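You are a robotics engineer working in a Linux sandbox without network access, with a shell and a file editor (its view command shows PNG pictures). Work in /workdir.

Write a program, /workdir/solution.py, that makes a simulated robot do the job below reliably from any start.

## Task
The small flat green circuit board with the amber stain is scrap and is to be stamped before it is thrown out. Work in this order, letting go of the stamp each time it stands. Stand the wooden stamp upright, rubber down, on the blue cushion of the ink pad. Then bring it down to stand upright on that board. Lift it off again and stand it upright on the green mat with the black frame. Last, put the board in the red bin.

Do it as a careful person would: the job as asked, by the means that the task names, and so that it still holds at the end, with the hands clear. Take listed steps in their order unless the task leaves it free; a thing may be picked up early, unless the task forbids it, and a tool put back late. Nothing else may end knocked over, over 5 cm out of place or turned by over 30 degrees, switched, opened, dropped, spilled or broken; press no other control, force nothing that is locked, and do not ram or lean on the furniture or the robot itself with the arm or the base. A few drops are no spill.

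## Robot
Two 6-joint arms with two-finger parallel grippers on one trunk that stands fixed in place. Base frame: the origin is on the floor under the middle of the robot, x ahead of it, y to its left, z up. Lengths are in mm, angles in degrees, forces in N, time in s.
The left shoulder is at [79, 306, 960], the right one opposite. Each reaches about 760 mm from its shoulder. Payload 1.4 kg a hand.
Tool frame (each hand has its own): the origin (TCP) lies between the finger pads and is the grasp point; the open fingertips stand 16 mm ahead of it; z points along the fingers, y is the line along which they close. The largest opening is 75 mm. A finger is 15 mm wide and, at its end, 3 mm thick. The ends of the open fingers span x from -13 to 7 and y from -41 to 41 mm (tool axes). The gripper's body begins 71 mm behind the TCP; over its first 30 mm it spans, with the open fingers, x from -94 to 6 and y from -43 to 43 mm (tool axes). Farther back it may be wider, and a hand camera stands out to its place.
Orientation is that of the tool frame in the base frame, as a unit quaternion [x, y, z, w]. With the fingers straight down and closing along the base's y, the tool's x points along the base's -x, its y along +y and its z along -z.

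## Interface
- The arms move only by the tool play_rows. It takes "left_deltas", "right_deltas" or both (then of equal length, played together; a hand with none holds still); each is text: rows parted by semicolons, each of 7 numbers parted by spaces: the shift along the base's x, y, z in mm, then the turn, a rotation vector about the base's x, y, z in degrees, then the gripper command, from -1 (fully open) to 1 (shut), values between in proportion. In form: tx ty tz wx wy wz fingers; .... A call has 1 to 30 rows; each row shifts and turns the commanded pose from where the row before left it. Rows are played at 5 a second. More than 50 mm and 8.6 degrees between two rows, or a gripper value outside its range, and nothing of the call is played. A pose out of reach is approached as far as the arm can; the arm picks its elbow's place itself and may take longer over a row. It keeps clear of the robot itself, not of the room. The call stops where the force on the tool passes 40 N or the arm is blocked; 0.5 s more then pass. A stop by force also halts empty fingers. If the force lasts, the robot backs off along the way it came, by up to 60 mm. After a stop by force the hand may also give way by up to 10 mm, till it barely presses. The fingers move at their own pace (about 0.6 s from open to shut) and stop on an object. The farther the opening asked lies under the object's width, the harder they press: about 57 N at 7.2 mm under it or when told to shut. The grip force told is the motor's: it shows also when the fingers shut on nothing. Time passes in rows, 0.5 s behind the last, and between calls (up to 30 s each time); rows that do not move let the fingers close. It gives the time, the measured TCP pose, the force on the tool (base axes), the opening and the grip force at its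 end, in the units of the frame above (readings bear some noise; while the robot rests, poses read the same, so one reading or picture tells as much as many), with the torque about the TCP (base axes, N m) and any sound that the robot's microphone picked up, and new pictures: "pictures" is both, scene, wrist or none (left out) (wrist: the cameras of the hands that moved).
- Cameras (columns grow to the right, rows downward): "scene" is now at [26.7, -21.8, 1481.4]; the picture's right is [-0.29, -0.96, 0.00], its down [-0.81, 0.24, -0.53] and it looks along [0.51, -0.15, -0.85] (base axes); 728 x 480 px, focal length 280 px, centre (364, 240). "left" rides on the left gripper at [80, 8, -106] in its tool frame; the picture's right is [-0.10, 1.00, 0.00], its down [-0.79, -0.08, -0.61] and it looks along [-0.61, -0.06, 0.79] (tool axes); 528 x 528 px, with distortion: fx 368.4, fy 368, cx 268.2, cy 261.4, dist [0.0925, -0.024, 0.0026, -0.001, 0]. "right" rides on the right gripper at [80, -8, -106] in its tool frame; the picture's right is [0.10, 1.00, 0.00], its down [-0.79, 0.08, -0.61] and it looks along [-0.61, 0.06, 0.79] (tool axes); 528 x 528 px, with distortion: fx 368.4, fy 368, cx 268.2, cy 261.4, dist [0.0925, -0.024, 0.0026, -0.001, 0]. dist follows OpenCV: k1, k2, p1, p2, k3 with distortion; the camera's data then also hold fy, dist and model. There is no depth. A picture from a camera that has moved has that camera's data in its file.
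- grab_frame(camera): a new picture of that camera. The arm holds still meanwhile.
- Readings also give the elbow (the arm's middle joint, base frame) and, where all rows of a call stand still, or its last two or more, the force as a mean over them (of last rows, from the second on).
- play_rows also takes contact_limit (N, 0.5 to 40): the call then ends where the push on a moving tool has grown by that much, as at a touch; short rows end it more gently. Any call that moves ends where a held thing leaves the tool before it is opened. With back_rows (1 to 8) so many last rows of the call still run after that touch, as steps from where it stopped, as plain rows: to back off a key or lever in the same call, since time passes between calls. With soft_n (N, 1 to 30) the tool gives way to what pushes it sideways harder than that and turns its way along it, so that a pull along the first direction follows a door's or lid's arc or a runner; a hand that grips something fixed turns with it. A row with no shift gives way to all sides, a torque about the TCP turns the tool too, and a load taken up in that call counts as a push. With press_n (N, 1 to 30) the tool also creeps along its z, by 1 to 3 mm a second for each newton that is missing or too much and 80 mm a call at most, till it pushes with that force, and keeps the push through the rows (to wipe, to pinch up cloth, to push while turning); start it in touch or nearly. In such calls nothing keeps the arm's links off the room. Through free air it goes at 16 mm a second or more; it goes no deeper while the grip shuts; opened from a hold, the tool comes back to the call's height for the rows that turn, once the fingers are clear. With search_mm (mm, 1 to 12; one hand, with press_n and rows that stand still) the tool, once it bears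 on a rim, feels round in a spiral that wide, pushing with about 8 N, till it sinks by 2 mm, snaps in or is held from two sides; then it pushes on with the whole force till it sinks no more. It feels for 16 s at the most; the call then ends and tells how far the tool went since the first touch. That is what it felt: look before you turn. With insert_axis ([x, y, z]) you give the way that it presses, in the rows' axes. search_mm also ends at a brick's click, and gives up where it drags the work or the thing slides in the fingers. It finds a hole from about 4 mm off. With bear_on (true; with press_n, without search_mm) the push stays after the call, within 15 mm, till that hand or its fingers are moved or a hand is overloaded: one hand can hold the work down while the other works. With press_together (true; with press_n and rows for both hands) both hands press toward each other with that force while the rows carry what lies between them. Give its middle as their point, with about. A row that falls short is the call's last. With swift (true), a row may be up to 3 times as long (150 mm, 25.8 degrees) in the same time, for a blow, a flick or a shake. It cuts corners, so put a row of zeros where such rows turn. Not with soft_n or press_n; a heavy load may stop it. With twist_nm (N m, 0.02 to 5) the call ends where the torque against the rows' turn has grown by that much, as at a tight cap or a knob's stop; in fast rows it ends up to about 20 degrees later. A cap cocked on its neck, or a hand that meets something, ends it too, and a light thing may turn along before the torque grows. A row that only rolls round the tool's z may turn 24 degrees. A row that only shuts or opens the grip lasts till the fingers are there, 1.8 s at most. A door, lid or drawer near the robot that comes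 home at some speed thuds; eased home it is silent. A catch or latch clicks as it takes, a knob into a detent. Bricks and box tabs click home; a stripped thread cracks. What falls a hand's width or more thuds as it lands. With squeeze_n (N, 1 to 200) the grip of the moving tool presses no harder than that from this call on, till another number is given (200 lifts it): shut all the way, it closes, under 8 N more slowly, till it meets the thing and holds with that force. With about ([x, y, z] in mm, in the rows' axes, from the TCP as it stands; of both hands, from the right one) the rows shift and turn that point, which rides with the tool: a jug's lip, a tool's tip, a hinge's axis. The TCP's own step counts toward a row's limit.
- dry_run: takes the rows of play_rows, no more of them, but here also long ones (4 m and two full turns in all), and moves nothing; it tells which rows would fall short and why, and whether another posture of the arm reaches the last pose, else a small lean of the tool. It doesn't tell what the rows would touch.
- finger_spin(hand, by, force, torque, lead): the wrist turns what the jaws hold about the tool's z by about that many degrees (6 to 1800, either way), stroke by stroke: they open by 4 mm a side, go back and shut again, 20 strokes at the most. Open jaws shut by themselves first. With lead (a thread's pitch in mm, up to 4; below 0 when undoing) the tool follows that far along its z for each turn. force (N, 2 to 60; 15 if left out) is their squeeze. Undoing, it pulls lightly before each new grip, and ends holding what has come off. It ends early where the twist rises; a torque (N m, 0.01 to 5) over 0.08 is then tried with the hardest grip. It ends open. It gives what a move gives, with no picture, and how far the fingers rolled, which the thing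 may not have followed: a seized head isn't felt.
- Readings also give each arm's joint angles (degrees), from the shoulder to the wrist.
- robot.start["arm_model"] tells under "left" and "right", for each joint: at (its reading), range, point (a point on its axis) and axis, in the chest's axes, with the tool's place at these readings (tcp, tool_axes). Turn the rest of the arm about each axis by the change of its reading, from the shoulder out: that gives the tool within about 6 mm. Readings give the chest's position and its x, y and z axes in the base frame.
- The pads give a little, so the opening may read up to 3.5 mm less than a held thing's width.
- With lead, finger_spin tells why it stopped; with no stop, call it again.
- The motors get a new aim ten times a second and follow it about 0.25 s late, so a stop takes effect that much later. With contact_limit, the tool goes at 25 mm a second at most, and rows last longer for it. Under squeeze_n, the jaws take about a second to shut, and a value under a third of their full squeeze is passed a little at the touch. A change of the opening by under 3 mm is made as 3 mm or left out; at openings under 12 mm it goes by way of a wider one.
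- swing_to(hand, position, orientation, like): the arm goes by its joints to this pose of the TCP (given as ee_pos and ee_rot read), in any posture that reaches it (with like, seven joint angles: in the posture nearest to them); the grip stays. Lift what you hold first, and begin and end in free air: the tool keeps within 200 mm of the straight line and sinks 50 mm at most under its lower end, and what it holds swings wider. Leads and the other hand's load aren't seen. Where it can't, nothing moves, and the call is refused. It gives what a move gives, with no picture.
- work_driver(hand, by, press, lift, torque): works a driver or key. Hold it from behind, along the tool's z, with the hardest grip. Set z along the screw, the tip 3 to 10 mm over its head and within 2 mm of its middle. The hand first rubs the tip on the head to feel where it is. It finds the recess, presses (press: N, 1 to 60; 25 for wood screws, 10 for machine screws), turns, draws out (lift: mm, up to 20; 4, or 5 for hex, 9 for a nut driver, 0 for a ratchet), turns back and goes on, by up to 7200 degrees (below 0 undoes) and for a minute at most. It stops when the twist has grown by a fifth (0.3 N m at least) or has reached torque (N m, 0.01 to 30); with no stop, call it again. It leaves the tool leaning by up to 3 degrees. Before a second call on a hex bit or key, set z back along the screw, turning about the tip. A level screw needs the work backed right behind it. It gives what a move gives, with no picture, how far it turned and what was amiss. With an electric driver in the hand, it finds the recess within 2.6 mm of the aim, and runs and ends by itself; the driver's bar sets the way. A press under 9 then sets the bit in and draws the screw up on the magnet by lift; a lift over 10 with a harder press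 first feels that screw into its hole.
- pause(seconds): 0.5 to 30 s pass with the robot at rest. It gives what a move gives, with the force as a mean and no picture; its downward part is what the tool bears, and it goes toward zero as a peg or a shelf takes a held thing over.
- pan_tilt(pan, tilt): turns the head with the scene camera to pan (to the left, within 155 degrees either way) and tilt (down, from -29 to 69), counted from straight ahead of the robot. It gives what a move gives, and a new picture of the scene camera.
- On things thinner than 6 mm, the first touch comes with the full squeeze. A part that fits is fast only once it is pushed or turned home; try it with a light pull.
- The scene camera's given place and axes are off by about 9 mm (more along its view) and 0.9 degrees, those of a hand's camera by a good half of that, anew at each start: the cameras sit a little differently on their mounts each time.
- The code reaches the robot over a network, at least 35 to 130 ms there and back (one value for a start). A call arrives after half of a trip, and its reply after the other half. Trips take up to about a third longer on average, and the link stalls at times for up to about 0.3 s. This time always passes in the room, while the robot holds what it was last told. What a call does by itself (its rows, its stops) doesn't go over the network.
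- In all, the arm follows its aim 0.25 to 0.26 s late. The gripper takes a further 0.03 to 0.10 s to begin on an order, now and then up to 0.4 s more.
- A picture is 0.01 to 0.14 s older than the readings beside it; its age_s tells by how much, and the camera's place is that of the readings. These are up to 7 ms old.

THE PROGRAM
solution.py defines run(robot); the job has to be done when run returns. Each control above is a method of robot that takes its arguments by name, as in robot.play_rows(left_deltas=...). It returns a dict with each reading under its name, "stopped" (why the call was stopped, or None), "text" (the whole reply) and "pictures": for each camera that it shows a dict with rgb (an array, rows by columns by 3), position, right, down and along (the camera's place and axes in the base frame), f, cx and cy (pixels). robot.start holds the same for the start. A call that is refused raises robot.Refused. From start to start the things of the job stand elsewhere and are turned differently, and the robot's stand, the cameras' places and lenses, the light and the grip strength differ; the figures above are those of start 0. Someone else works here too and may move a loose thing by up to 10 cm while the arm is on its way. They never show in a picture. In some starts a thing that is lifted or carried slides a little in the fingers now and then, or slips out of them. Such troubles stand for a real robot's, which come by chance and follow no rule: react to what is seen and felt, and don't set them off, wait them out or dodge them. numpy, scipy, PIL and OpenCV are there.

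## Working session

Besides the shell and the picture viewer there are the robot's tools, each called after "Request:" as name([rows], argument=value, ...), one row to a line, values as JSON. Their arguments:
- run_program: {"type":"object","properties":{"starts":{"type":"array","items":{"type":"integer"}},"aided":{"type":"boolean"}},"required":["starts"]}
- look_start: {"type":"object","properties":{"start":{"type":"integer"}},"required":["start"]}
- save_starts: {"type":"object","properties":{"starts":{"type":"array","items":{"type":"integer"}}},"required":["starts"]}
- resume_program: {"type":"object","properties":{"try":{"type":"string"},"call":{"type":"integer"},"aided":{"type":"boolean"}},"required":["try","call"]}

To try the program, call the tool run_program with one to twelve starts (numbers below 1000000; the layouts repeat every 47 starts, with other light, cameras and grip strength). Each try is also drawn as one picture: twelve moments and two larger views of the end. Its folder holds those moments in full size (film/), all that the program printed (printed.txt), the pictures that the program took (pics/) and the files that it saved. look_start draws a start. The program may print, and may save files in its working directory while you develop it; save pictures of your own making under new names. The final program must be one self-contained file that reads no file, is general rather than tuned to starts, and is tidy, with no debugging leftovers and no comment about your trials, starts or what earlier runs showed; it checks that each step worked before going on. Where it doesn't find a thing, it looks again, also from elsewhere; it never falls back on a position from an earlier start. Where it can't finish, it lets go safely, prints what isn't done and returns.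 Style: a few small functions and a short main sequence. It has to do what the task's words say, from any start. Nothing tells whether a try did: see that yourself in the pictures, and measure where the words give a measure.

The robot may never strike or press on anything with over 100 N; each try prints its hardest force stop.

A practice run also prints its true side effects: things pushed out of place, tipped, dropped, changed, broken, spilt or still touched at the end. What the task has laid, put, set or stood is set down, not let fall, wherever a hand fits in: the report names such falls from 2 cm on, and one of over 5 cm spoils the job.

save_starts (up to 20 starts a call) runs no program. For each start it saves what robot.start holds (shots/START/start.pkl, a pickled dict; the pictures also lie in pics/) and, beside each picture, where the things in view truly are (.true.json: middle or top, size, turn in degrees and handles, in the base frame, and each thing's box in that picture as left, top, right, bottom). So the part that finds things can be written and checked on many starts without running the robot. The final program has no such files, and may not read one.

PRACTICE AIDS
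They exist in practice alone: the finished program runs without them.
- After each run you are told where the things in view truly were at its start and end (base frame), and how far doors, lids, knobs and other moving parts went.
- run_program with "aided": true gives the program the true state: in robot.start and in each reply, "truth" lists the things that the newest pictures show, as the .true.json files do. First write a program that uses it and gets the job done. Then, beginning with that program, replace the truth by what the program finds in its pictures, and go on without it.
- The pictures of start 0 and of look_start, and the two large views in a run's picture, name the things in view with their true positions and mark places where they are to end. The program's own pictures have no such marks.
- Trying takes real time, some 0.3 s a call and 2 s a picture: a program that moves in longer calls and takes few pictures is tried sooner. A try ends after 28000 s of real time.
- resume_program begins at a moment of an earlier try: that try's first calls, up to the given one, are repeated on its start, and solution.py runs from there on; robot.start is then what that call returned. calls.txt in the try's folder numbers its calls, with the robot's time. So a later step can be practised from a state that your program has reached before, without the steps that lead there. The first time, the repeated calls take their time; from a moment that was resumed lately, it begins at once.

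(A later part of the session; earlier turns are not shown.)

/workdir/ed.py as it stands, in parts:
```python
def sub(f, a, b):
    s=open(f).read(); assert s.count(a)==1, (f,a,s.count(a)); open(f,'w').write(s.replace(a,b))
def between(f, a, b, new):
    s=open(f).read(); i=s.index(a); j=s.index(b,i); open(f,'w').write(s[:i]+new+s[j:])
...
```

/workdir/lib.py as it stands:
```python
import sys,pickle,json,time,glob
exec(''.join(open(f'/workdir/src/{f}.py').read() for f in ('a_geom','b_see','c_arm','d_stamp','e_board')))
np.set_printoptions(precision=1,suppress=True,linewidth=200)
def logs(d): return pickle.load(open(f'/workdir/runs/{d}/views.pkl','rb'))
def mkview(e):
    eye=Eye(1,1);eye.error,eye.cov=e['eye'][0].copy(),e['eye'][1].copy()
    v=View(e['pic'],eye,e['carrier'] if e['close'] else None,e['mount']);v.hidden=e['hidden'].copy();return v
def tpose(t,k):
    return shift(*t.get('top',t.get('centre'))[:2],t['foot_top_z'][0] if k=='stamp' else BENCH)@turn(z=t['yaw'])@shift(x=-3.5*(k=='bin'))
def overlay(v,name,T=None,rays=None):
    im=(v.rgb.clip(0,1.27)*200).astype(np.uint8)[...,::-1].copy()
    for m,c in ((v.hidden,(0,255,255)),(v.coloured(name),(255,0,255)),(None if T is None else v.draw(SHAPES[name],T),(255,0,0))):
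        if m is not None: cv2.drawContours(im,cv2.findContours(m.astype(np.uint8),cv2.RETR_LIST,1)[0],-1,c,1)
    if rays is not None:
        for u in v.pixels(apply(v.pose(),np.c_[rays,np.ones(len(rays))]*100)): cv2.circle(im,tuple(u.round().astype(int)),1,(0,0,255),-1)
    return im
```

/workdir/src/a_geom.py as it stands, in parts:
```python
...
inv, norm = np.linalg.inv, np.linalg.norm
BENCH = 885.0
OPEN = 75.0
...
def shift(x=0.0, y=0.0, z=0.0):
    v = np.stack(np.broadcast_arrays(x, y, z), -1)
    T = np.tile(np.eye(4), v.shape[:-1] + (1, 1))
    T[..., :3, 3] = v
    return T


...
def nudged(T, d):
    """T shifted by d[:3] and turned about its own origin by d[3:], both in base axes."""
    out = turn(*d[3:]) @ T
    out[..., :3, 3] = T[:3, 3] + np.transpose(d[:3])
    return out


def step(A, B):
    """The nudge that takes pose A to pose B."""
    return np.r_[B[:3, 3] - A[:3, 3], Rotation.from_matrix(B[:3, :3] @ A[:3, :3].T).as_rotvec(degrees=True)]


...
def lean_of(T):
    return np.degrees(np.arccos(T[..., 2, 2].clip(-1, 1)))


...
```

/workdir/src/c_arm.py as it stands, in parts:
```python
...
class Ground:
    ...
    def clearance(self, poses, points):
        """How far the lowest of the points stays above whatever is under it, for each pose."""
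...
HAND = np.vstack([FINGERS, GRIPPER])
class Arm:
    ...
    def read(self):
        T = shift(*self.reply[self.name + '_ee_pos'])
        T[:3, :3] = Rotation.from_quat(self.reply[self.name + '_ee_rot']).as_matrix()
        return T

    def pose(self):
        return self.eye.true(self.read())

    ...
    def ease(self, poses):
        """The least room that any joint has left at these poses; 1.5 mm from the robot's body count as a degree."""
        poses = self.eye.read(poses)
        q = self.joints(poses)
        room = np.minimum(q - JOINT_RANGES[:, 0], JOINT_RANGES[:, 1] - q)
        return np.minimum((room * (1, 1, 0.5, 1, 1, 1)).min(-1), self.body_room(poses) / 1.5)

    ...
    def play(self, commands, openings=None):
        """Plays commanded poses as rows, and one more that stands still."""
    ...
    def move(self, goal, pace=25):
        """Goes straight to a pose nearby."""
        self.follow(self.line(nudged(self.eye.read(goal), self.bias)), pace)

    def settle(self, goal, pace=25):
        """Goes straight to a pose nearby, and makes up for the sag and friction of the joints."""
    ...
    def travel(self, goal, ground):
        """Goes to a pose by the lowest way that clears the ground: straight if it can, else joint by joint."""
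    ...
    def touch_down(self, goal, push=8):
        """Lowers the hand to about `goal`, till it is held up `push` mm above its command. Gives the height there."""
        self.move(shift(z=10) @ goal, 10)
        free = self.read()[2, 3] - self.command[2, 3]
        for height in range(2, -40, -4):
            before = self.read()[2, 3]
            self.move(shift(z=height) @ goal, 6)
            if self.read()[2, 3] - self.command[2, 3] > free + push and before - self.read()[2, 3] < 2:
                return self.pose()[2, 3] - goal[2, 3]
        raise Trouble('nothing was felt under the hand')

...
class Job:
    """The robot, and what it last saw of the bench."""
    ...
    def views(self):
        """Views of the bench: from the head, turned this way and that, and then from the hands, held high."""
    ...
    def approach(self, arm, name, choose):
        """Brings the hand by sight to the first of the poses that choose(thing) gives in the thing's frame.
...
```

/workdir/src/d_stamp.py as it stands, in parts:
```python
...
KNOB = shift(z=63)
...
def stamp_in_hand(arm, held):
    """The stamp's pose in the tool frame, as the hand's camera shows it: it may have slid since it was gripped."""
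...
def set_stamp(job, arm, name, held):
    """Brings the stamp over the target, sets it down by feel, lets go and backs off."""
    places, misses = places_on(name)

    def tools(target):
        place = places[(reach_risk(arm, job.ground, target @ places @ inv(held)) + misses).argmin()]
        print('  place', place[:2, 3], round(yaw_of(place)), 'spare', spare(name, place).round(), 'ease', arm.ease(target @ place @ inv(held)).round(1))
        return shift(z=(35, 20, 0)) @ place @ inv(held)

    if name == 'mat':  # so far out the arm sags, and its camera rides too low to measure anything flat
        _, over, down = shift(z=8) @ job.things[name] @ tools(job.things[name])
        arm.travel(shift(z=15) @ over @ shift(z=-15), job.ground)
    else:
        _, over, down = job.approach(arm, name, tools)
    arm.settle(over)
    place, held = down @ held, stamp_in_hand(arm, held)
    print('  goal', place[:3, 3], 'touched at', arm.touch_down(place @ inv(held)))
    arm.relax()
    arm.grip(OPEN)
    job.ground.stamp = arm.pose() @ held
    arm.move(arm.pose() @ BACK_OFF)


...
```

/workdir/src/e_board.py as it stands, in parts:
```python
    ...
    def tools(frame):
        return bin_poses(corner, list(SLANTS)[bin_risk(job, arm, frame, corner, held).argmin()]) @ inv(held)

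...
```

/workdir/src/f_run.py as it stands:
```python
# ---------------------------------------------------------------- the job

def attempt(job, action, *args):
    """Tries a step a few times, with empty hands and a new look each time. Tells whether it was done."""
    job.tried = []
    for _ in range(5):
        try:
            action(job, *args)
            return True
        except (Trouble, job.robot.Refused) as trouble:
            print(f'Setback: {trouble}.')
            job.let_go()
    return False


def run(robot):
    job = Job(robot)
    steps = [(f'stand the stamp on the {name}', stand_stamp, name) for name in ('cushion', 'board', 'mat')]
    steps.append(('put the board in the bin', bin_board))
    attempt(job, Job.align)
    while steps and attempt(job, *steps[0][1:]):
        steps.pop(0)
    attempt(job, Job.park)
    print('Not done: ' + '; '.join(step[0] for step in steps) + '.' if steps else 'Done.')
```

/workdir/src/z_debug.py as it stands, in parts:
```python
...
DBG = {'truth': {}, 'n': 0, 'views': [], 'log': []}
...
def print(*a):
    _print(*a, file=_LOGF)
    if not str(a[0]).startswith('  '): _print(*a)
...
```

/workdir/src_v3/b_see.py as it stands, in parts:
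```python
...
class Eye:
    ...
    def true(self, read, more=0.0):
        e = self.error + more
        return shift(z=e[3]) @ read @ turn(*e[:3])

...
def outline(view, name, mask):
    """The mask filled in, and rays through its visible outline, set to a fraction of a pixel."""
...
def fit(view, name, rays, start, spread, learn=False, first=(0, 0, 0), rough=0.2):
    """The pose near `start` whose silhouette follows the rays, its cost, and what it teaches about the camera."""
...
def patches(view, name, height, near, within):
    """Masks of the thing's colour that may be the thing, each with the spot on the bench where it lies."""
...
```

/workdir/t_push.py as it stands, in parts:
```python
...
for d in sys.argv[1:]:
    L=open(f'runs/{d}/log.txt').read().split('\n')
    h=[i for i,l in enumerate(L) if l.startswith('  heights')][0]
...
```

```bash
cd /workdir && cat > t_ih2.py <<'E'
from lib import *
import os
ys=[]
for d in sorted(os.listdir('runs')):
    if not d.startswith(tuple(sys.argv[1:])) or not os.path.exists(f'runs/{d}/views.pkl'): continue
    for e in logs(d):
        if e['kind']=='track' and e['close'] and e['name']=='stamp' and tuple(e['args'][1])==(6,6,6,7,7,9) and e['T'] is not None:
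            t=e['truth']['stamp']; v=mkview(e); tool=v.eye.true(v.carrier)
            k=(inv(tool)@e['T']@KNOB)[:3,3]; g=(inv(tool)@e['args'][0]@KNOB)[:3,3]; ys.append(k[1])
            if abs(lean_of(e['T'])-t['tilt'])>4.5 or abs(k[1])>4: print(d,e['n'],'seen',lean_of(e['T']).round(1),'guess',lean_of(e['args'][0]).round(1),'true',t['tilt'],'knob',k,'guess',g, 'axis in tool',(inv(tool)@e['T'])[:3,2]*57.3, (inv(tool)@e['args'][0])[:3,2]*57.3)
print(np.percentile(ys,[1,5,25,50,75,95,99]))
E
python3 t_ih2.py 02 019
```

```text
019_start21 73 seen 5.7 guess 0.2 true 1 knob [-7.6  0.4  1.1] guess [-3.6  0.1 -3.1] axis in tool [-38.4   1.4 -42.5] [-33.9   1.2 -46.2]
019_start22 28 seen 5.5 guess 1.6 true 1 knob [ 0.6 -2.3 -2.9] guess [-4.   0.2 -3.6] axis in tool [-22.9  -2.3 -52.5] [-27.8   0.1 -50.1]
019_start22 94 seen 11.5 guess 2.3 true 2 knob [-5.  -1.1  5.2] guess [-2.4  1.  -1.9] axis in tool [-53.8  -4.2 -19.2] [-50.   -1.5 -27.9]
020_start14 29 seen 4.6 guess 1.4 true 0 knob [ 2.7  1.9 -3.9] guess [-2.5 -1.  -2.9] axis in tool [-25.3   0.8 -51.4] [-29.8  -1.4 -48.9]
020_start14 36 seen 0.3 guess 0.2 true 6 knob [ 2.9  2.4 -4.5] guess [ 2.7  1.9 -3.9] axis in tool [-25.    1.2 -51.5] [-25.3   0.8 -51.4]
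020_start25 65 seen 5.4 guess 4.5 true 0 knob [-1.3 -0.2 -1.4] guess [-2.4  0.1 -1.4] axis in tool [-28.1  -0.2 -49.9] [-29.1   0.6 -49.3]
020_start25 101 seen 10.9 guess 1.4 true 2 knob [-7.5  2.1  4.9] guess [-4.  -0.3 -3. ] axis in tool [-53.3   2.  -20.9] [-49.2  -0.1 -29.3]
020_start25 105 seen 0.5 guess 0.4 true 9 knob [-6.9  1.6  2.6] guess [-7.5  2.1  4.9] axis in tool [-53.4   1.8 -20.7] [-53.3   2.  -20.9]
020_start26 97 seen 8.6 guess 8.5 true 1 knob [-2.9 -0.2 -2.6] guess [-1.2  1.2 -2.9] axis in tool [-49.9  -9.5 -26.5] [-50.5  -8.7 -25.7]
020_start26 102 seen 0.5 guess 0.3 true 7 knob [-2.9 -0.3 -2.6] guess [-2.9 -0.2 -2.6] axis in tool [-50.   -9.6 -26.2] [-49.9  -9.5 -26.5]
020_start31 64 seen 4.6 guess 4.3 true 0 knob [-0.5 -0.1 -3.5] guess [-3.1 -2.3 -2.1] axis in tool [-37.6  -5.1 -42.9] [-38.   -4.9 -42.6]
023_start25 73 seen 5.2 guess 5.0 true 0 knob [-3.5 -0.1 -1.4] guess [-3.9  1.2 -1.6] axis in tool [-28.4   0.2 -49.8] [-28.6   0.5 -49.7]
023_start26 109 seen 0.2 guess 0.3 true 6 knob [-2.4  0.1 -4.3] guess [-3.3  0.1 -2.2] axis in tool [-51.7  -4.  -24.5] [-51.7  -4.1 -24.5]
023_start31 124 seen 0.4 guess 0.1 true 6 knob [-3.9 -0.1 -2. ] guess [-3.9 -0.  -2.2] axis in tool [-47.   -3.6 -32.5] [-46.8  -3.6 -32.8]
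025_start33 124 seen 8.3 guess 3.5 true 1 knob [-6.9 -0.4  6.7] guess [-3.9  0.3 -2.1] axis in tool [-52.8   1.  -22.3] [-48.8   2.4 -29.9]
025_start33 169 seen 9.2 guess 9.7 true 1 knob [-4.5  0.8  0.3] guess [-4.5  0.6 -1.5] axis in tool [-54.4   2.4 -17.9] [-54.5   2.8 -17.6]
025_start33 175 seen 0.6 guess 0.5 true 10 knob [-3.4 -0.5 -4.8] guess [-4.5  0.8  0.3] axis in tool [-54.4   1.7 -17.9] [-54.4   2.4 -17.9]
[-1.6 -1.  -0.3  0.1  0.4  1.3  2.1]
```

```bash
cd /workdir && cat > t_mat.py <<'E'
from lib import *
import os,re
R=[]
for d in sorted(os.listdir('runs')):
    if not d.startswith(tuple(sys.argv[1:])) or not os.path.exists(f'runs/{d}/views.pkl'): continue
    txt=open(f'runs/{d}/log.txt').read()
    if 'plan mat' not in txt: continue
    pre,post=txt.split('plan mat',1)
    n0=int(re.findall(r'\n  (\d+) find stamp head',pre)[-1])
    L=logs(d)
    em=[e for e in L if e['n']==n0 and e['name']=='mat' and e['T'] is not None]
    es=[e for e in L if e['n']==n0 and e['name']=='stamp' and e['T'] is not None]
    if not em or not es or not em[0]['truth']['mat']: continue
    em=em[0];es=es[-1]
    v=mkview(em); tm=tpose(em['truth']['mat'],'mat')
    mask,spot=next(patches(v,'mat',BENCH,em['T'][:2,3],220)); mask,rays=outline(v,'mat',mask)
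    T2=fit(v,'mat',rays,em['T'],np.array([60,60,40,.5,.5,60]))[0]
    hs=[e for e in L if e['n']>n0 and e['name']=='stamp' and e['close'] and e['T'] is not None]
    pick=[e for e in hs if tuple(e['args'][1])!=(6,6,6,7,7,9)]
    inh=[e for e in hs if tuple(e['args'][1])==(6,6,6,7,7,9)]
    if len(inh)<2: continue
    pick=[e for e in pick if e['n']<inh[0]['n']][-1]
    err=lambda e:(e['T']@shift(z=39))[:2,3]-e['truth']['stamp']['centre'][:2]
    a,b,c,f=(em['T']-tm)[:2,3],err(es),err(pick),err(inh[1])
    fr=(T2-tm)[:3,3]
    R.append(np.r_[a,fr,b,c,f])
    print(d,tm[:2,3],'mat',a,'free',fr,'stamp head',b,'arm at board',c,'arm at mat',f,'=> miss',a-b+c-f)
R=np.array(R)
a,fr,b,c,f=R[:,:2],R[:,2:5],R[:,5:7],R[:,7:9],R[:,9:11]
for n,x in (('now',a-b+c-f),('head only',a-f),('free',fr[:,:2]-f),('free+dis',fr[:,:2]-b+c-f),('a-b',a-b),('c-f',c-f),('f',f),('a',a),('fr',fr)): print(n,x.mean(0),x.std(0),abs(x-x.mean(0)).max(0))
E
python3 t_mat.py 019 02
```

```text
019_start13 [ 690. -100.] mat [  2.2 -12.7] free [ 12.  -14.2  -9.7] stamp head [  3.9 -13.2] arm at board [5.5 5.5] arm at mat [6.3 5.5] => miss [-2.5  0.5]
019_start14 [ 690. -100.] mat [4.1 1.2] free [10.   0.3 -6.3] stamp head [ 3.5 -1.4] arm at board [12.2 -5.4] arm at mat [13.2 -3.1] => miss [-0.4  0.3]
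019_start15 [ 690. -100.] mat [6.7 4.6] free [ 18.1   3.  -11.8] stamp head [5.7 0. ] arm at board [6.3 2. ] arm at mat [ 5.6 -1.7] => miss [1.7 8.2]
019_start16 [ 690. -150.] mat [ 2.8 12.7] free [ 17.2   9.5 -15.3] stamp head [ 5.4 11.2] arm at board [-1.2  7.4] arm at mat [1.9 0.1] => miss [-5.8  8.8]
019_start18 [ 690. -100.] mat [ 4.3 -1.5] free [12.1 -2.8 -7.9] stamp head [ 5.2 -0.6] arm at board [ 8.2 -0.8] arm at mat [ 7.2 -1.1] => miss [ 0.1 -0.7]
019_start19 [ 690. -200.] mat [ 9.2 -5.2] free [-2.  -1.6 10.8] stamp head [3.8 0.5] arm at board [4. 8.] arm at mat [6.4 3.1] => miss [ 3.  -0.8]
019_start20 [ 690. -100.] mat [ 7.3 -1.5] free [ 5.6 -1.2  1.7] stamp head [2.9 0.6] arm at board [ 8.  -0.5] arm at mat [ 7.9 -0.9] => miss [ 4.5 -1.8]
019_start21 [ 690. -100.] mat [1.3 1.7] free [ 17.9   1.3 -17. ] stamp head [0.8 3.4] arm at board [ 8.2 -0.6] arm at mat [ 9.2 -1. ] => miss [-0.6 -1.3]
019_start22 [ 690. -100.] mat [-0.3  2. ] free [ 14.5   0.2 -14.3] stamp head [ 3.6 -1. ] arm at board [0.4 7.2] arm at mat [2.1 3.8] => miss [-5.7  6.4]
019_start23 [ 690. -150.] mat [  6.1 -10.4] free [ 1.7 -9.5  4.1] stamp head [ 1.4 -8.9] arm at board [2.2 8. ] arm at mat [4.2 0.9] => miss [2.7 5.6]
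020_start14 [ 690. -100.] mat [4.2 1.6] free [10.   0.7 -6.2] stamp head [ 3.1 -1. ] arm at board [10.9 -4.9] arm at mat [11.9 -2.8] => miss [0.1 0.5]
020_start22 [ 690. -100.] mat [-0.5  1.5] free [ 14.6  -0.2 -14.4] stamp head [ 2.7 -0.4] arm at board [-0.1  7.4] arm at mat [3.6 3.9] => miss [-6.9  5.3]
020_start25 [ 690. -100.] mat [9.  1.3] free [-1.2  2.7  9.8] stamp head [3.9 2.2] arm at board [-0.4  6.7] arm at mat [ 3.8 -0.4] => miss [0.9 6.2]
020_start26 [ 690. -100.] mat [ 5.7 -9.3] free [ 2.9 -8.8  2.7] stamp head [-0.3 -8.9] arm at board [11.4  0.4] arm at mat [19.2  3.4] => miss [-1.8 -3.5]
020_start27 [ 690. -100.] mat [ 6.5 -2. ] free [ 17.7  -3.5 -11.4] stamp head [ 9.7 -5.3] arm at board [10.3 -1.4] arm at mat [ 8.9 -2. ] => miss [-1.8  3.8]
020_start28 [ 690. -200.] mat [  5.2 -11.1] free [  8.7 -12.1  -3.4] stamp head [  2.8 -11.7] arm at board [5.  1.7] arm at mat [ 8.2 -3.5] => miss [-0.9  5.9]
020_start29 [ 690. -150.] mat [ 3.9 -4.9] free [ 7.2 -5.7 -3.5] stamp head [ 4.7 -5.5] arm at board [0.3 7.1] arm at mat [5.  3.8] => miss [-5.5  3.9]
020_start31 [ 690. -200.] mat [ 4.  -2.1] free [ 28.1  -7.1 -26.6] stamp head [10.4  2.4] arm at board [-5.5  3.5] arm at mat [3.3 5.4] => miss [-15.2  -6.5]
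020_start32 [690.   0.] mat [ 5.3 -9.8] free [ 9.4 -9.9 -4.4] stamp head [ 7.6 -7.3] arm at board [6.3 0.7] arm at mat [4.5 0.4] => miss [-0.5 -2.3]
023_start24 [ 690. -100.] mat [ 6.  -1.5] free [ 7.4 -1.7 -1.4] stamp head [ 2.3 -6.4] arm at board [5.2 0.3] arm at mat [ 4.6 -0.5] => miss [4.4 5.6]
023_start25 [ 690. -100.] mat [9.3 2. ] free [-0.8  3.   9.7] stamp head [4.4 2.6] arm at board [-1.4  7.7] arm at mat [ 2.7 -0. ] => miss [0.8 7.1]
023_start26 [ 690. -100.] mat [ 5.6 -9.2] free [ 2.6 -8.7  2.8] stamp head [ 0.7 -8.5] arm at board [13.8 -3.2] arm at mat [19.8  0.8] => miss [-1.1 -4.7]
023_start31 [ 690. -200.] mat [ 3.7 -1.9] free [ 27.8  -7.  -26.5] stamp head [9.6 4.1] arm at board [-6.1  3.4] arm at mat [3.6 4.1] => miss [-15.6  -6.7]
023_start33 [ 690. -100.] mat [12.6 -5.9] free [ 0.8 -4.2 10.9] stamp head [ 5.3 -7.6] arm at board [13.  -9.1] arm at mat [14.5  3.1] => miss [  5.8 -10.5]
023_start34 [ 740. -250.] mat [17.1 -3.8] free [ 2.3  2.2 13. ] stamp head [7.2 2.7] arm at board [6.4 2.7] arm at mat [6.5 0.5] => miss [ 9.8 -4.3]
023_start35 [ 740. -250.] mat [  5.6 -21. ] free [ -2.7 -18.    7.4] stamp head [ -4.6 -19.2] arm at board [8.9 3.4] arm at mat [4.4 0.6] => miss [14.7  0.9]
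023_start36 [ 690. -100.] mat [ 1.7 -9. ] free [ 14.1 -11.2 -14.1] stamp head [  6.1 -10. ] arm at board [3.1 3. ] arm at mat [4.1 0.8] => miss [-5.4  3.3]
023_start37 [ 690. -200.] mat [ 5.2 -0.4] free [12.2 -2.5 -7. ] stamp head [ 5.9 -5.7] arm at board [7.  3.1] arm at mat [6.6 2.3] => miss [-0.3  6.1]
025_start24 [ 690. -100.] mat [ 5.6 -1.3] free [ 6.8 -1.5 -1.2] stamp head [ 2.3 -6.5] arm at board [5.6 1.5] arm at mat [ 5.3 -0.3] => miss [3.6 7.1]
025_start33 [ 690. -100.] mat [12.5 -6.1] free [ 0.7 -4.4 11. ] stamp head [ 4.6 -8.8] arm at board [12.9 -9.3] arm at mat [14.9 -4.3] => miss [ 5.9 -2.3]
025_start34 [ 740. -250.] mat [17.3 -3. ] free [ 1.8  2.6 13.6] stamp head [8.4 2.1] arm at board [7. 2.] arm at mat [ 5.9 -0. ] => miss [ 9.9 -3.2]
025_start36 [ 690. -100.] mat [ 1.7 -8.8] free [ 14.2 -11.  -14. ] stamp head [ 5.  -9.1] arm at board [3.3 2.5] arm at mat [5.1 1. ] => miss [-5.1  1.8]
025_start5 [ 690. -300.] mat [11.8 -1.8] free [ 8.3 -0.3  3.3] stamp head [ 5.1 -0.4] arm at board [ 6.8 -5.8] arm at mat [9.  0.1] => miss [ 4.4 -7.3]
025_start6 [ 690. -100.] mat [ -1.  -16.4] free [  6.8 -17.6  -7.8] stamp head [ -1.9 -15.9] arm at board [ 8.1 -3.9] arm at mat [ 7.5 -0.3] => miss [ 1.5 -4.2]
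now [-0.   0.8] [6.1 5. ] [15.5 11.3]
head only [-1.3 -4.5] [5.5 7.1] [12.9 17.1]
free [ 1.7 -4.7] [10.   7.2] [23. 15.]
free+dis [3.  0.6] [6.7 5.1] [13.  12.4]
a-b [ 1.8 -0. ] [4.6 3.1] [8.4 6.5]
c-f [-1.8  0.8] [3.  4.1] [ 7.9 13. ]
f [7.3 0.6] [4.4 2.5] [12.6  4.9]
a [ 5.9 -3.9] [4.3 6.4] [11.3 17.2]
fr [ 9.  -4.1 -3.6] [ 7.7  6.3 10.8] [19.  13.9 22.9]
```

```bash
cd /workdir && cat ed.py build.sh; grep -h '  in hand \[' runs/02[0-5]*/log.txt | cut -c1-120; grep -c . runs/023_start32/log.txt; grep -n "stamp head" runs/023_start32/log.txt | cut -c1-160
```

```text
def sub(f, a, b):
    s=open(f).read(); assert s.count(a)==1, (f,a,s.count(a)); open(f,'w').write(s.replace(a,b))
def between(f, a, b, new):
    s=open(f).read(); i=s.index(a); j=s.index(b,i); open(f,'w').write(s[:i]+new+s[j:])
A,B,C,D,Eb,F,Z=[f'/workdir/src/{n}.py' for n in ('a_geom','b_see','c_arm','d_stamp','e_board','f_run','z_debug')]
#!/bin/bash
cd /workdir
cat src/a_geom.py src/b_see.py src/c_arm.py src/d_stamp.py src/e_board.py src/f_run.py > solution.py
[ "$1" = final ] || cat src/z_debug.py >> solution.py
python -c "import ast;ast.parse(open('solution.py').read())"
  in hand [-9.6  0.9 -4.6 -0.2 -3.1 -0.9]
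  in hand [ 5.6  1.  10.  -2.8 -6.   0.5]
  in hand [ 1.6 -6.   0.2  2.9  9.7  0.8]
  in hand [ 8.4  0.6  3.8  0.1 -0.2 -1.6]
  in hand [ 3.8  3.4 -0.5 -1.7 -1.   0.1]
  in hand [ 2.5 -3.9  6.4  1.2 -1.5  0.3]
  in hand [ 3.7 -3.2 11.2  0.5  1.  -0.5]
  in hand [-1.5 -0.5  6.1  0.5 -0.8 -0.9] gap [-1.1  0.7]
  in hand [-0.  -1.5  5.  -0.3 -1.  -0.7] gap [-0.6 -0.8]
  in hand [-3.7  0.5  4.6 -0.1  0.1  0.2] gap [0.7 5.3]
  in hand [-0.7 -0.6  4.6 -0.3 -2.3 -0.7] gap [-1.3 -0.2]
  in hand [-1.1 -4.7 -3.6 -2.1  2.  -2.6] gap [-15.3   8.7]
  in hand [-2.1 -0.   3.7 -3.   5.5  1.1] gap [-11.2   7.6]
  in hand [-9.9 11.3  9.4 -4.5  3.8 -1.1] gap [25.1 19.7]
  in hand [ 6.9  2.6 -5.1 -0.5 -2.9  0.6] gap [20.6 16.5]
  in hand [-3.8  6.9 -3.3 -4.   0.6 -0.8] gap [-18.1  -5.7]
  in hand [-8.6 -1.2  1.1 -0.5 -1.5  0.2] gap [ -2.1 -18.4]
  in hand [ 2.6 -5.2  1.   0.   1.5 -2.6] gap [10.7 10.3]
  in hand [ 2.9 -3.6  2.8  0.5 -1.1 -0.1] gap [11.5 10.1]
  in hand [ 3.4 -2.8  0.2  0.9  2.  -0. ] gap [10.7  9.9]
  in hand [-4.2 -6.   3.5  1.5  0.4 -2.2] gap [2.8 4.3]
  in hand [-1.7 -5.8  6.   2.3  0.5 -0.9] gap [-2.7  1.1]
  in hand [-0.  -7.5  9.9  3.2  5.9 -0.3] gap [-4.7 -1.1]
  in hand [-4.2 -6.3 13.6 -6.3 -0.  -4.4] gap [-3.5  5.7]
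  in hand [ 18.5 -11.4  53.8 -10.6  23.5   5.5] gap [ 8.9 -1.4]
  in hand [-1.9  4.8  6.9 -0.1  1.8 -0.8] gap [ 5.1 -5.6]
  in hand [11.2  2.6  1.7 -1.9  1.5 -1. ] gap [-9.4  0.8]
  in hand [-11.5  -2.2   8.4  -2.    6.3  -2.7] gap [12.9 25.7]
  in hand [ 0.4 -1.9  2.4  0.4 -2.1 -1.6] gap [ 6.  29.5]
  in hand [-0.9  1.5  4.1 -2.5 -2.9 -2.5] gap [-7.5 11.4]
  in hand [ 0.7  2.8 -0.8 -1.4  0.7  1.3] gap [-11.1  18.1]
  in hand [-7.9 -0.8  8.9  0.5  1.9 -0.5] gap [-3.7  8.6]
  in hand [-5.8  0.4  5.3 -0.4 -0.1 -1.4] gap [-4.2 10.2]
  in hand [-8.  -8.1 27.3 -7.2 -6.6 -6.7] gap [-7.6  2.3]
  in hand [ 0.7 -0.   7.   0.2 -2.3 -0.3] gap [ 0.2 -0.7]
  in hand [ 2.1  4.4  2.3 -0.2  0.7 -1.6] gap [31.3 -0.5]
  in hand [-4.  -2.7  1.9  1.5  1.  -2. ] gap [0.5 2.5]
  in hand [ 1.2 -3.7 11.6 -1.9 -2.  -2. ] gap [-3.1  6.8]
  in hand [-2.3  3.3  1.6 -1.2 -1.4 -1.3] gap [ 4.1 10.9]
  in hand [-4.1 -0.3  5.2 -0.8  1.7 -1.4] gap [15.  21.2]
107
5:  5 find stamp head ov 0.88 [509.1 322.8 883.8] yaw 5 lean 0.8 err [5.2 4.3] 4 true z 885.0 tilt 0 
6:  5 track stamp head ov 0.88 [509.2 322.9 883.7] yaw 5 lean 0.9 err [5.4 4.4] 4 true z 885.0 tilt 0 
15:  17 find stamp head ov 0.90 [508.2 320.6 884.8] yaw 1 lean 0.5 err [4.2 2.9] -0 true z 885.0 tilt 0 
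16:  17 track stamp head ov 0.89 [508.2 320.5 884.8] yaw 1 lean 0.6 err [4.3 2.9] -0 true z 885.0 tilt 0 
18:  18 find stamp head ov 0.87 [511.7 313.  883.5] yaw 5 lean 0.7 err [ 7.9 -5.4] 4 true z 885.0 tilt 0 
19:  18 track stamp head ov 0.87 [511.8 313.2 883.3] yaw 5 lean 0.8 err [ 8.1 -5.3] 4 true z 885.0 tilt 0 
48:  48 find stamp head ov 0.82 [427.4 222.5 884.2] yaw 14 lean 0.7 err [16.7  0.1] 2 true z 899.0 tilt 0 
49:  48 track stamp head ov 0.80 [418.9 217.1 897.7] yaw 12 lean 1.5 err [ 7.4 -5.8] 0 true z 899.0 tilt 0 
52:  49 find stamp head ov 0.82 [427.3 222.4 884.2] yaw 14 lean 0.8 err [16.6  0. ] 2 true z 899.0 tilt 0 
53:  49 track stamp head ov 0.80 [418.8 217.1 897.8] yaw 12 lean 1.5 err [ 7.3 -5.8] 0 true z 899.0 tilt 0 
85:  82 find stamp head ov 0.75 [367.3  13.1 915.6] yaw -167 lean 102.9 err [16.2 -7. ] 6 true z 890.0 tilt 0 
86:  82 track stamp head ov 0.75 [365.   13.3 919.5] yaw -163 lean 103.1 err [13.9 -7.2] 10 true z 890.0 tilt 0 
90:  83 find stamp head ov 0.76 [367.4  13.  915.4] yaw -170 lean 103.0 err [16.4 -6.8] 3 true z 890.0 tilt 0 
91:  83 track stamp head ov 0.76 [365.1  13.1 919.3] yaw -164 lean 103.1 err [14.  -7.2] 9 true z 890.0 tilt 0 
94:  84 find stamp head ov 0.76 [367.3  13.2 915.6] yaw -166 lean 103.0 err [16.2 -7.1] 7 true z 890.0 tilt 0 
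95:  84 track stamp head ov 0.76 [365.   13.4 919.6] yaw -163 lean 103.2 err [13.9 -7.3] 10 true z 890.0 tilt 0 
98:  85 find stamp head ov 0.75 [367.3  13.1 915.4] yaw -171 lean 103.0 err [16.3 -6.7] 2 true z 890.0 tilt 0 
99:  85 track stamp head ov 0.75 [365.   13.2 919.3] yaw -165 lean 103.0 err [13.9 -7.1] 8 true z 890.0 tilt 0 
102:  86 find stamp head ov 0.76 [367.4  13.1 915.4] yaw -171 lean 103.0 err [16.3 -6.8] 2 true z 890.0 tilt 0 
103:  86 track stamp head ov 0.75 [365.   13.2 919.3] yaw -164 lean 103.0 err [14.  -7.2] 9 true z 890.0 tilt 0 
```

```bash
cd /workdir && python3 - <<'E'
from ed import *
sub(C,"        free = self.read()[2, 3] - self.command[2, 3]\n","        free = min(5, self.read()[2, 3] - self.command[2, 3])\n")
between(D,"    if name == 'mat':  # so far","    print('  goal'",'''    for _ in range(3):  # planned anew where the stamp has slid on the way
        if name == 'mat':  # so far out the arm sags, and its camera rides too low to measure anything flat
            _, over, down = shift(z=8) @ job.things[name] @ tools(job.things[name])
            arm.travel(shift(z=15) @ over @ shift(z=-15), job.ground)
        else:
            _, over, down = job.approach(arm, name, tools)
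        arm.settle(over)
        place, before, held = down @ held, held, stamp_in_hand(arm, held)
        if norm(step(before, held)) < 8:
            break
''')
open('src/y_drop.py','w').write('''

# ======================================================================== DROP TEST
_ss = set_stamp
def set_stamp(job, arm, name, held):
    if not DBG.get('dropped'):
        DBG['dropped'] = True
        rng = np.random.default_rng(int(abs(job.robot.start['left_ee_pos'][0]) * 10) + DROP_SEED)
        for _ in range(200):
            a = rng.uniform(0, 2 * np.pi)
            goal = nudged(arm.pose(), np.r_[0, 0, 35, 50 * np.cos(a), 50 * np.sin(a), 0])
            if arm.ease(goal) > 3 and job.ground.clearance(goal, HAND) > 10: break
        arm.move(shift(z=35) @ arm.pose()); arm.move(goal)
        arm.play([arm.command] * 4, [OPEN] * 4)
        job.robot.pause(seconds=1)
        arm.play([arm.command] * 4, [0] * 4)
        held = stamp_in_hand(arm, held)
    _ss(job, arm, name, held)
def _run(robot):
    job = Job(robot)
    attempt(job, Job.align)
    print('ok', attempt(job, stand_stamp, 'cushion'))
DROP_SEED = 0
''')
E
cat > build.sh <<'E'
#!/bin/bash
cd /workdir
cat src/a_geom.py src/b_see.py src/c_arm.py src/d_stamp.py src/e_board.py src/f_run.py > solution.py
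[ "$1" = final ] || cat src/z_debug.py >> solution.py
[ -f "src/y_$1.py" ] && cat src/y_$1.py >> solution.py
python -c "import ast;ast.parse(open('solution.py').read())"
E
./build.sh drop
```

```text
(no output)
```

Request:
run_program(starts=[38,39,40,41,42,43], aided=true)

```text
start 38: the program ran to its end; ended at 121 s after 78 calls; force stops 0; side effects: none; picture: runs/027_start38/film.png
truly, at the start (base frame, mm): rubber stamp middle [519.0, 233.0, 924.0], turned 128.0 degrees; ink pad top [445.0, 120.0, 899.0], turned 99.0 degrees; freshly soldered board middle [438.0, -47.0, 887.0], turned -165.0 degrees; cleaning jig middle [690.0, -100.0, 889.0], turned -90.0 degrees; red reject bin top [500.0, -231.0, 888.0], turned 170.0 degrees; ink pad middle [409.0, 114.0, 893.0], turned 99.0 degrees; red reject bin middle [499.0, -231.0, 907.0], turned 170.0 degrees; route card middle [620.0, 350.0, 886.0], turned -90.0 degrees; antistatic brush middle [640.0, 160.0, 902.0], turned -80.0 degrees; hexagon socket middle [655.0, -431.0, 916.0], turned to 0.0 degrees (shut 0.0, open 360.0); grey screw dish middle [660.0, -330.0, 892.0], turned -90.0 degrees; driver spindle middle [655.0, -455.0, 916.0], slid to -0.0 (shut 0.0, open 8.0); amber standoff driver middle [673.0, -570.0, 913.0], turned -180.0 degrees
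truly, at the end (base frame, mm): rubber stamp middle [449.0, 118.0, 938.0], turned 99.0 degrees; ink pad top [445.0, 120.0, 899.0], turned 99.0 degrees; freshly soldered board middle [438.0, -47.0, 887.0], turned -165.0 degrees; cleaning jig middle [690.0, -100.0, 889.0], turned -90.0 degrees; red reject bin top [500.0, -231.0, 888.0], turned 170.0 degrees; red reject bin middle [499.0, -231.0, 907.0], turned 170.0 degrees
truly, parts that move: hexagon socket turns from 0 (shut) to 360 (open) degrees: 0 at the start, 0 to 0 on the way, 0 at the end; driver spindle slides from 0 (shut) to 8 (open) mm: -0 at the start, -0 to -0 on the way, -0 at the end; feed rate dial turns from -45 (shut) to 45 (open) degrees: -45 at the start, -45 to -45 on the way, -45 at the end; conveyor main switch turns from -45 (shut) to 45 (open) degrees: 45 at the start, 45 to 45 on the way, 45 at the end; green send button slides from 0 (shut) to 4 (open) mm: -0 at the start, -0 to -0 on the way, -0 at the end; red stop button slides from 0 (shut) to 4 (open) mm: -0 at the start, -0 to -0 on the way, -0 at the end; blue return button slides from 0 (shut) to 4 (open) mm: -0 at the start, -0 to -0 on the way, -0 at the end; bowl feeder switch turns from -12 (shut) to 12 (open) degrees: -12 at the start, -12 to -12 on the way, -12 at the end
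Setback: the stamp is not in the hand.
ok True
end t 120.6 calls 78 cpu 13

start 39: the program ran to its end; ended at 92 s after 50 calls; force stops 0; side effects: stamp tipped; rubber stamp was let fall 3 cm into its place; picture: runs/027_start39/film.png
truly, at the start (base frame, mm): rubber stamp middle [417.0, 380.0, 924.0], turned 11.0 degrees; ink pad top [368.0, 160.0, 899.0], turned -142.0 degrees; freshly soldered board middle [523.0, -36.0, 887.0], turned 3.0 degrees; cleaning jig middle [690.0, -100.0, 889.0], turned -90.0 degrees; red reject bin top [399.0, -281.0, 888.0], turned -61.0 degrees; red reject bin middle [400.0, -282.0, 907.0], turned -61.0 degrees; ink pad middle [390.0, 131.0, 893.0], turned -142.0 degrees; route card middle [620.0, 350.0, 886.0], turned -90.0 degrees; driver spindle middle [655.0, -455.0, 916.0], slid to -0.0 (shut 0.0, open 8.0); hexagon socket middle [655.0, -431.0, 916.0], turned to 0.0 degrees (shut 0.0, open 360.0)
truly, at the end (base frame, mm): rubber stamp middle [433.0, 410.0, 901.0], turned 60.0 degrees; ink pad top [368.0, 160.0, 899.0], turned -142.0 degrees; freshly soldered board middle [523.0, -36.0, 887.0], turned 3.0 degrees; cleaning jig middle [690.0, -100.0, 889.0], turned -90.0 degrees; red reject bin top [399.0, -281.0, 888.0], turned -61.0 degrees; red reject bin middle [400.0, -282.0, 907.0], turned -61.0 degrees
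truly, parts that move: driver spindle slides from 0 (shut) to 8 (open) mm: -0 at the start, -0 to -0 on the way, -0 at the end; hexagon socket turns from 0 (shut) to 360 (open) degrees: 0 at the start, 0 to 0 on the way, 0 at the end; blue return button slides from 0 (shut) to 4 (open) mm: -0 at the start, -0 to -0 on the way, -0 at the end; red stop button slides from 0 (shut) to 4 (open) mm: -0 at the start, -0 to -0 on the way, -0 at the end; conveyor main switch turns from -45 (shut) to 45 (open) degrees: 45 at the start, 45 to 45 on the way, 45 at the end; green send button slides from 0 (shut) to 4 (open) mm: -0 at the start, -0 to -0 on the way, -0 at the end
Setback: the stamp is not in the hand.
Setback: no grip takes the stamp to the cushion.
Setback: no grip takes the stamp to the cushion.
Setback: no grip takes the stamp to the cushion.
Setback: no grip takes the stamp to the cushion.
ok False
end t 91.9 calls 50 cpu 11

start 40: the program ran to its end; ended at 199 s after 116 calls; force stops 0; side effects: stamp tipped; picture: runs/027_start40/film.png
truly, at the start (base frame, mm): rubber stamp middle [453.0, 406.0, 924.0], turned -142.0 degrees; ink pad top [369.0, 273.0, 899.0], turned -98.0 degrees; freshly soldered board middle [400.0, 87.0, 887.0], turned 51.0 degrees; cleaning jig middle [690.0, 100.0, 889.0], turned -90.0 degrees; red reject bin top [406.0, -203.0, 888.0], turned 150.0 degrees; ink pad middle [405.0, 268.0, 893.0], turned -98.0 degrees; red reject bin middle [405.0, -202.0, 907.0], turned 150.0 degrees; antistatic brush middle [640.0, 303.0, 902.0], turned -80.0 degrees; route card middle [620.0, 550.0, 886.0], turned -90.0 degrees; amber standoff driver middle [673.0, -370.0, 913.0], turned -180.0 degrees; driver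 spindle middle [655.0, -255.0, 916.0], slid to -0.0 (shut 0.0, open 8.0); hexagon socket middle [655.0, -231.0, 916.0], turned to 0.0 degrees (shut 0.0, open 360.0); grey screw dish middle [660.0, -130.0, 892.0], turned -90.0 degrees
truly, at the end (base frame, mm): rubber stamp middle [446.0, 264.0, 906.0], turned 101.0 degrees; ink pad top [372.0, 239.0, 899.0], turned -79.0 degrees; freshly soldered board middle [400.0, 87.0, 887.0], turned 51.0 degrees; cleaning jig middle [690.0, 100.0, 889.0], turned -90.0 degrees; red reject bin top [406.0, -203.0, 888.0], turned 150.0 degrees; ink pad middle [407.0, 246.0, 893.0], turned -79.0 degrees; antistatic brush middle [640.0, 303.0, 902.0], turned -80.0 degrees; flux cleaner pot middle [760.0, 283.0, 918.0], turned -90.0 degrees; red reject bin middle [405.0, -202.0, 907.0], turned 150.0 degrees; route card middle [620.0, 550.0, 886.0], turned -90.0 degrees; grey screw dish middle [660.0, -130.0, 892.0], turned -90.0 degrees; feed rate dial middle [841.0, 292.0, 928.0], turned to -45.0 degrees (shut -45.0, open 45.0)
truly, parts that move: driver spindle slides from 0 (shut) to 8 (open) mm: -0 at the start, -0 to -0 on the way, -0 at the end; hexagon socket turns from 0 (shut) to 360 (open) degrees: 0 at the start, 0 to 0 on the way, 0 at the end; conveyor main switch turns from -45 (shut) to 45 (open) degrees: 45 at the start, 45 to 45 on the way, 45 at the end; bowl feeder switch turns from -12 (shut) to 12 (open) degrees: -12 at the start, -12 to -12 on the way, -12 at the end; green send button slides from 0 (shut) to 4 (open) mm: -0 at the start, -0 to -0 on the way, -0 at the end; feed rate dial turns from -45 (shut) to 45 (open) degrees: -45 at the start, -45 to -45 on the way, -45 at the end; red stop button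 slides from 0 (shut) to 4 (open) mm: -0 at the start, -0 to -0 on the way, -0 at the end; blue return button slides from 0 (shut) to 4 (open) mm: -0 at the start, -0 to -0 on the way, -0 at the end
Setback: the stamp is not in the hand.
Setback: the stamp does not stand upright on the cushion.
Setback: the stamp is not where it was.
Setback: the stamp is not where it was.
Setback: the stamp is not where it was.
ok False
end t 199.4 calls 116 cpu 24

start 41: the program ran to its end; ended at 234 s after 128 calls; force stops 0; side effects: stamp tipped; stamp was dropped, not set down; rubber stamp was let fall 7 cm into its place; picture: runs/027_start41/film.png
truly, at the start (base frame, mm): rubber stamp middle [389.0, 230.0, 924.0], turned -98.0 degrees; ink pad top [424.0, 42.0, 899.0], turned 20.0 degrees; freshly soldered board middle [512.0, -122.0, 887.0], turned -7.0 degrees; cleaning jig middle [690.0, -200.0, 889.0], turned -90.0 degrees; red reject bin top [422.0, -318.0, 888.0], turned 128.0 degrees; red reject bin middle [421.0, -317.0, 907.0], turned 128.0 degrees; ink pad middle [412.0, 76.0, 893.0], turned 20.0 degrees; route card middle [620.0, 250.0, 886.0], turned -90.0 degrees; antistatic brush middle [640.0, 119.0, 902.0], turned -80.0 degrees; steel screw middle [637.0, -409.0, 891.0], turned -53.0 degrees; hexagon socket middle [655.0, -531.0, 916.0], turned to 0.0 degrees (shut 0.0, open 360.0); driver spindle middle [655.0, -555.0, 916.0], slid to -0.0 (shut 0.0, open 8.0); steel screw middle [658.0, -409.0, 891.0], turned -29.0 degrees; grey screw dish middle [660.0, -430.0, 892.0], turned -90.0 degrees
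truly, at the end (base frame, mm): rubber stamp middle [460.0, 311.0, 901.0], turned -69.0 degrees; ink pad top [424.0, 42.0, 899.0], turned 20.0 degrees; freshly soldered board middle [512.0, -122.0, 887.0], turned -7.0 degrees; cleaning jig middle [690.0, -200.0, 889.0], turned -90.0 degrees; red reject bin top [422.0, -318.0, 888.0], turned 128.0 degrees; ink pad middle [412.0, 76.0, 893.0], turned 20.0 degrees; red reject bin middle [421.0, -317.0, 907.0], turned 128.0 degrees; antistatic brush middle [640.0, 119.0, 902.0], turned -80.0 degrees; steel screw middle [658.0, -409.0, 891.0], turned -29.0 degrees
truly, parts that move: hexagon socket turns from 0 (shut) to 360 (open) degrees: 0 at the start, 0 to 0 on the way, 0 at the end; driver spindle slides from 0 (shut) to 8 (open) mm: -0 at the start, -0 to -0 on the way, -0 at the end; conveyor main switch turns from -45 (shut) to 45 (open) degrees: 45 at the start, 45 to 45 on the way, 45 at the end
Setback: the stamp is not in the hand.
Setback: not seen: stamp.
Setback: not seen: stamp.
Setback: not seen: stamp.
Setback: not seen: stamp.
ok False
end t 233.6 calls 128 cpu 34

start 42: the program ran to its end; ended at 122 s after 72 calls; force stops 0; side effects: none; picture: runs/027_start42/film.png
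truly, at the start (base frame, mm): rubber stamp middle [485.0, 354.0, 924.0], turned 29.0 degrees; ink pad top [441.0, 215.0, 899.0], turned 81.0 degrees; freshly soldered board middle [439.0, 6.0, 887.0], turned 62.0 degrees; cleaning jig middle [690.0, -50.0, 889.0], turned -90.0 degrees; red reject bin top [394.0, -231.0, 888.0], turned -161.0 degrees; red reject bin middle [393.0, -231.0, 907.0], turned -161.0 degrees; ink pad middle [405.0, 220.0, 893.0], turned 81.0 degrees; route card middle [620.0, 400.0, 886.0], turned -90.0 degrees; hexagon socket middle [655.0, -381.0, 916.0], turned to 0.0 degrees (shut 0.0, open 360.0); driver spindle middle [655.0, -405.0, 916.0], slid to -0.0 (shut 0.0, open 8.0); antistatic brush middle [640.0, 237.0, 902.0], turned -80.0 degrees; grey screw dish middle [660.0, -280.0, 892.0], turned -90.0 degrees; amber standoff driver middle [673.0, -520.0, 913.0], turned -180.0 degrees
truly, at the end (base frame, mm): rubber stamp middle [445.0, 216.0, 938.0], turned 81.0 degrees; ink pad top [441.0, 215.0, 899.0], turned 81.0 degrees; freshly soldered board middle [439.0, 6.0, 887.0], turned 62.0 degrees; cleaning jig middle [690.0, -50.0, 889.0], turned -90.0 degrees; red reject bin top [394.0, -231.0, 888.0], turned -161.0 degrees; red reject bin middle [393.0, -231.0, 907.0], turned -161.0 degrees; ink pad middle [405.0, 220.0, 893.0], turned 81.0 degrees
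truly, parts that move: hexagon socket turns from 0 (shut) to 360 (open) degrees: 0 at the start, 0 to 0 on the way, 0 at the end; driver spindle slides from 0 (shut) to 8 (open) mm: -0 at the start, -0 to -0 on the way, -0 at the end; feed rate dial turns from -45 (shut) to 45 (open) degrees: -45 at the start, -45 to -45 on the way, -45 at the end; conveyor main switch turns from -45 (shut) to 45 (open) degrees: 45 at the start, 45 to 45 on the way, 45 at the end; red stop button slides from 0 (shut) to 4 (open) mm: -0 at the start, -0 to -0 on the way, -0 at the end; blue return button slides from 0 (shut) to 4 (open) mm: -0 at the start, -0 to -0 on the way, -0 at the end; green send button slides from 0 (shut) to 4 (open) mm: -0 at the start, -0 to -0 on the way, -0 at the end; bowl feeder switch turns from -12 (shut) to 12 (open) degrees: -12 at the start, -12 to -12 on the way, -12 at the end
Setback: the stamp is not in the hand.
ok True
end t 121.9 calls 72 cpu 18

start 43: the program ran to its end; ended at 242 s after 131 calls; force stops 0; side effects: stamp tipped; rubber stamp was let fall 4 cm into its place; picture: runs/027_start43/film.png
truly, at the start (base frame, mm): rubber stamp middle [408.0, 245.0, 924.0], turned -105.0 degrees; ink pad top [445.0, 21.0, 899.0], turned -45.0 degrees; freshly soldered board middle [485.0, -177.0, 887.0], turned -1.0 degrees; cleaning jig middle [740.0, -250.0, 889.0], turned -90.0 degrees; red reject bin middle [541.0, -414.0, 907.0], turned -59.0 degrees; route card middle [670.0, 200.0, 886.0], turned -90.0 degrees; ink pad middle [470.0, 47.0, 893.0], turned -45.0 degrees; grey screw dish middle [710.0, -480.0, 892.0], turned -90.0 degrees
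truly, at the end (base frame, mm): rubber stamp middle [464.0, 158.0, 901.0], turned -98.0 degrees; ink pad top [444.0, 20.0, 899.0], turned -45.0 degrees; freshly soldered board middle [485.0, -177.0, 887.0], turned -1.0 degrees; cleaning jig middle [740.0, -250.0, 889.0], turned -90.0 degrees; red reject bin top [540.0, -413.0, 888.0], turned -59.0 degrees; ink pad middle [470.0, 46.0, 893.0], turned -45.0 degrees; red reject bin middle [541.0, -414.0, 907.0], turned -59.0 degrees; antistatic brush middle [690.0, 44.0, 902.0], turned -80.0 degrees; route card middle [670.0, 200.0, 886.0], turned -90.0 degrees
truly, parts that move: hexagon socket turns from 0 (shut) to 360 (open) degrees: 0 at the start, 0 to 0 on the way, 0 at the end; driver spindle slides from 0 (shut) to 8 (open) mm: -0 at the start, -0 to -0 on the way, -0 at the end
Setback: the stamp is not in the hand.
Setback: not seen: stamp.
Setback: not seen: stamp.
Setback: not seen: stamp.
Setback: not seen: stamp.
ok False
end t 242.2 calls 131 cpu 27
```

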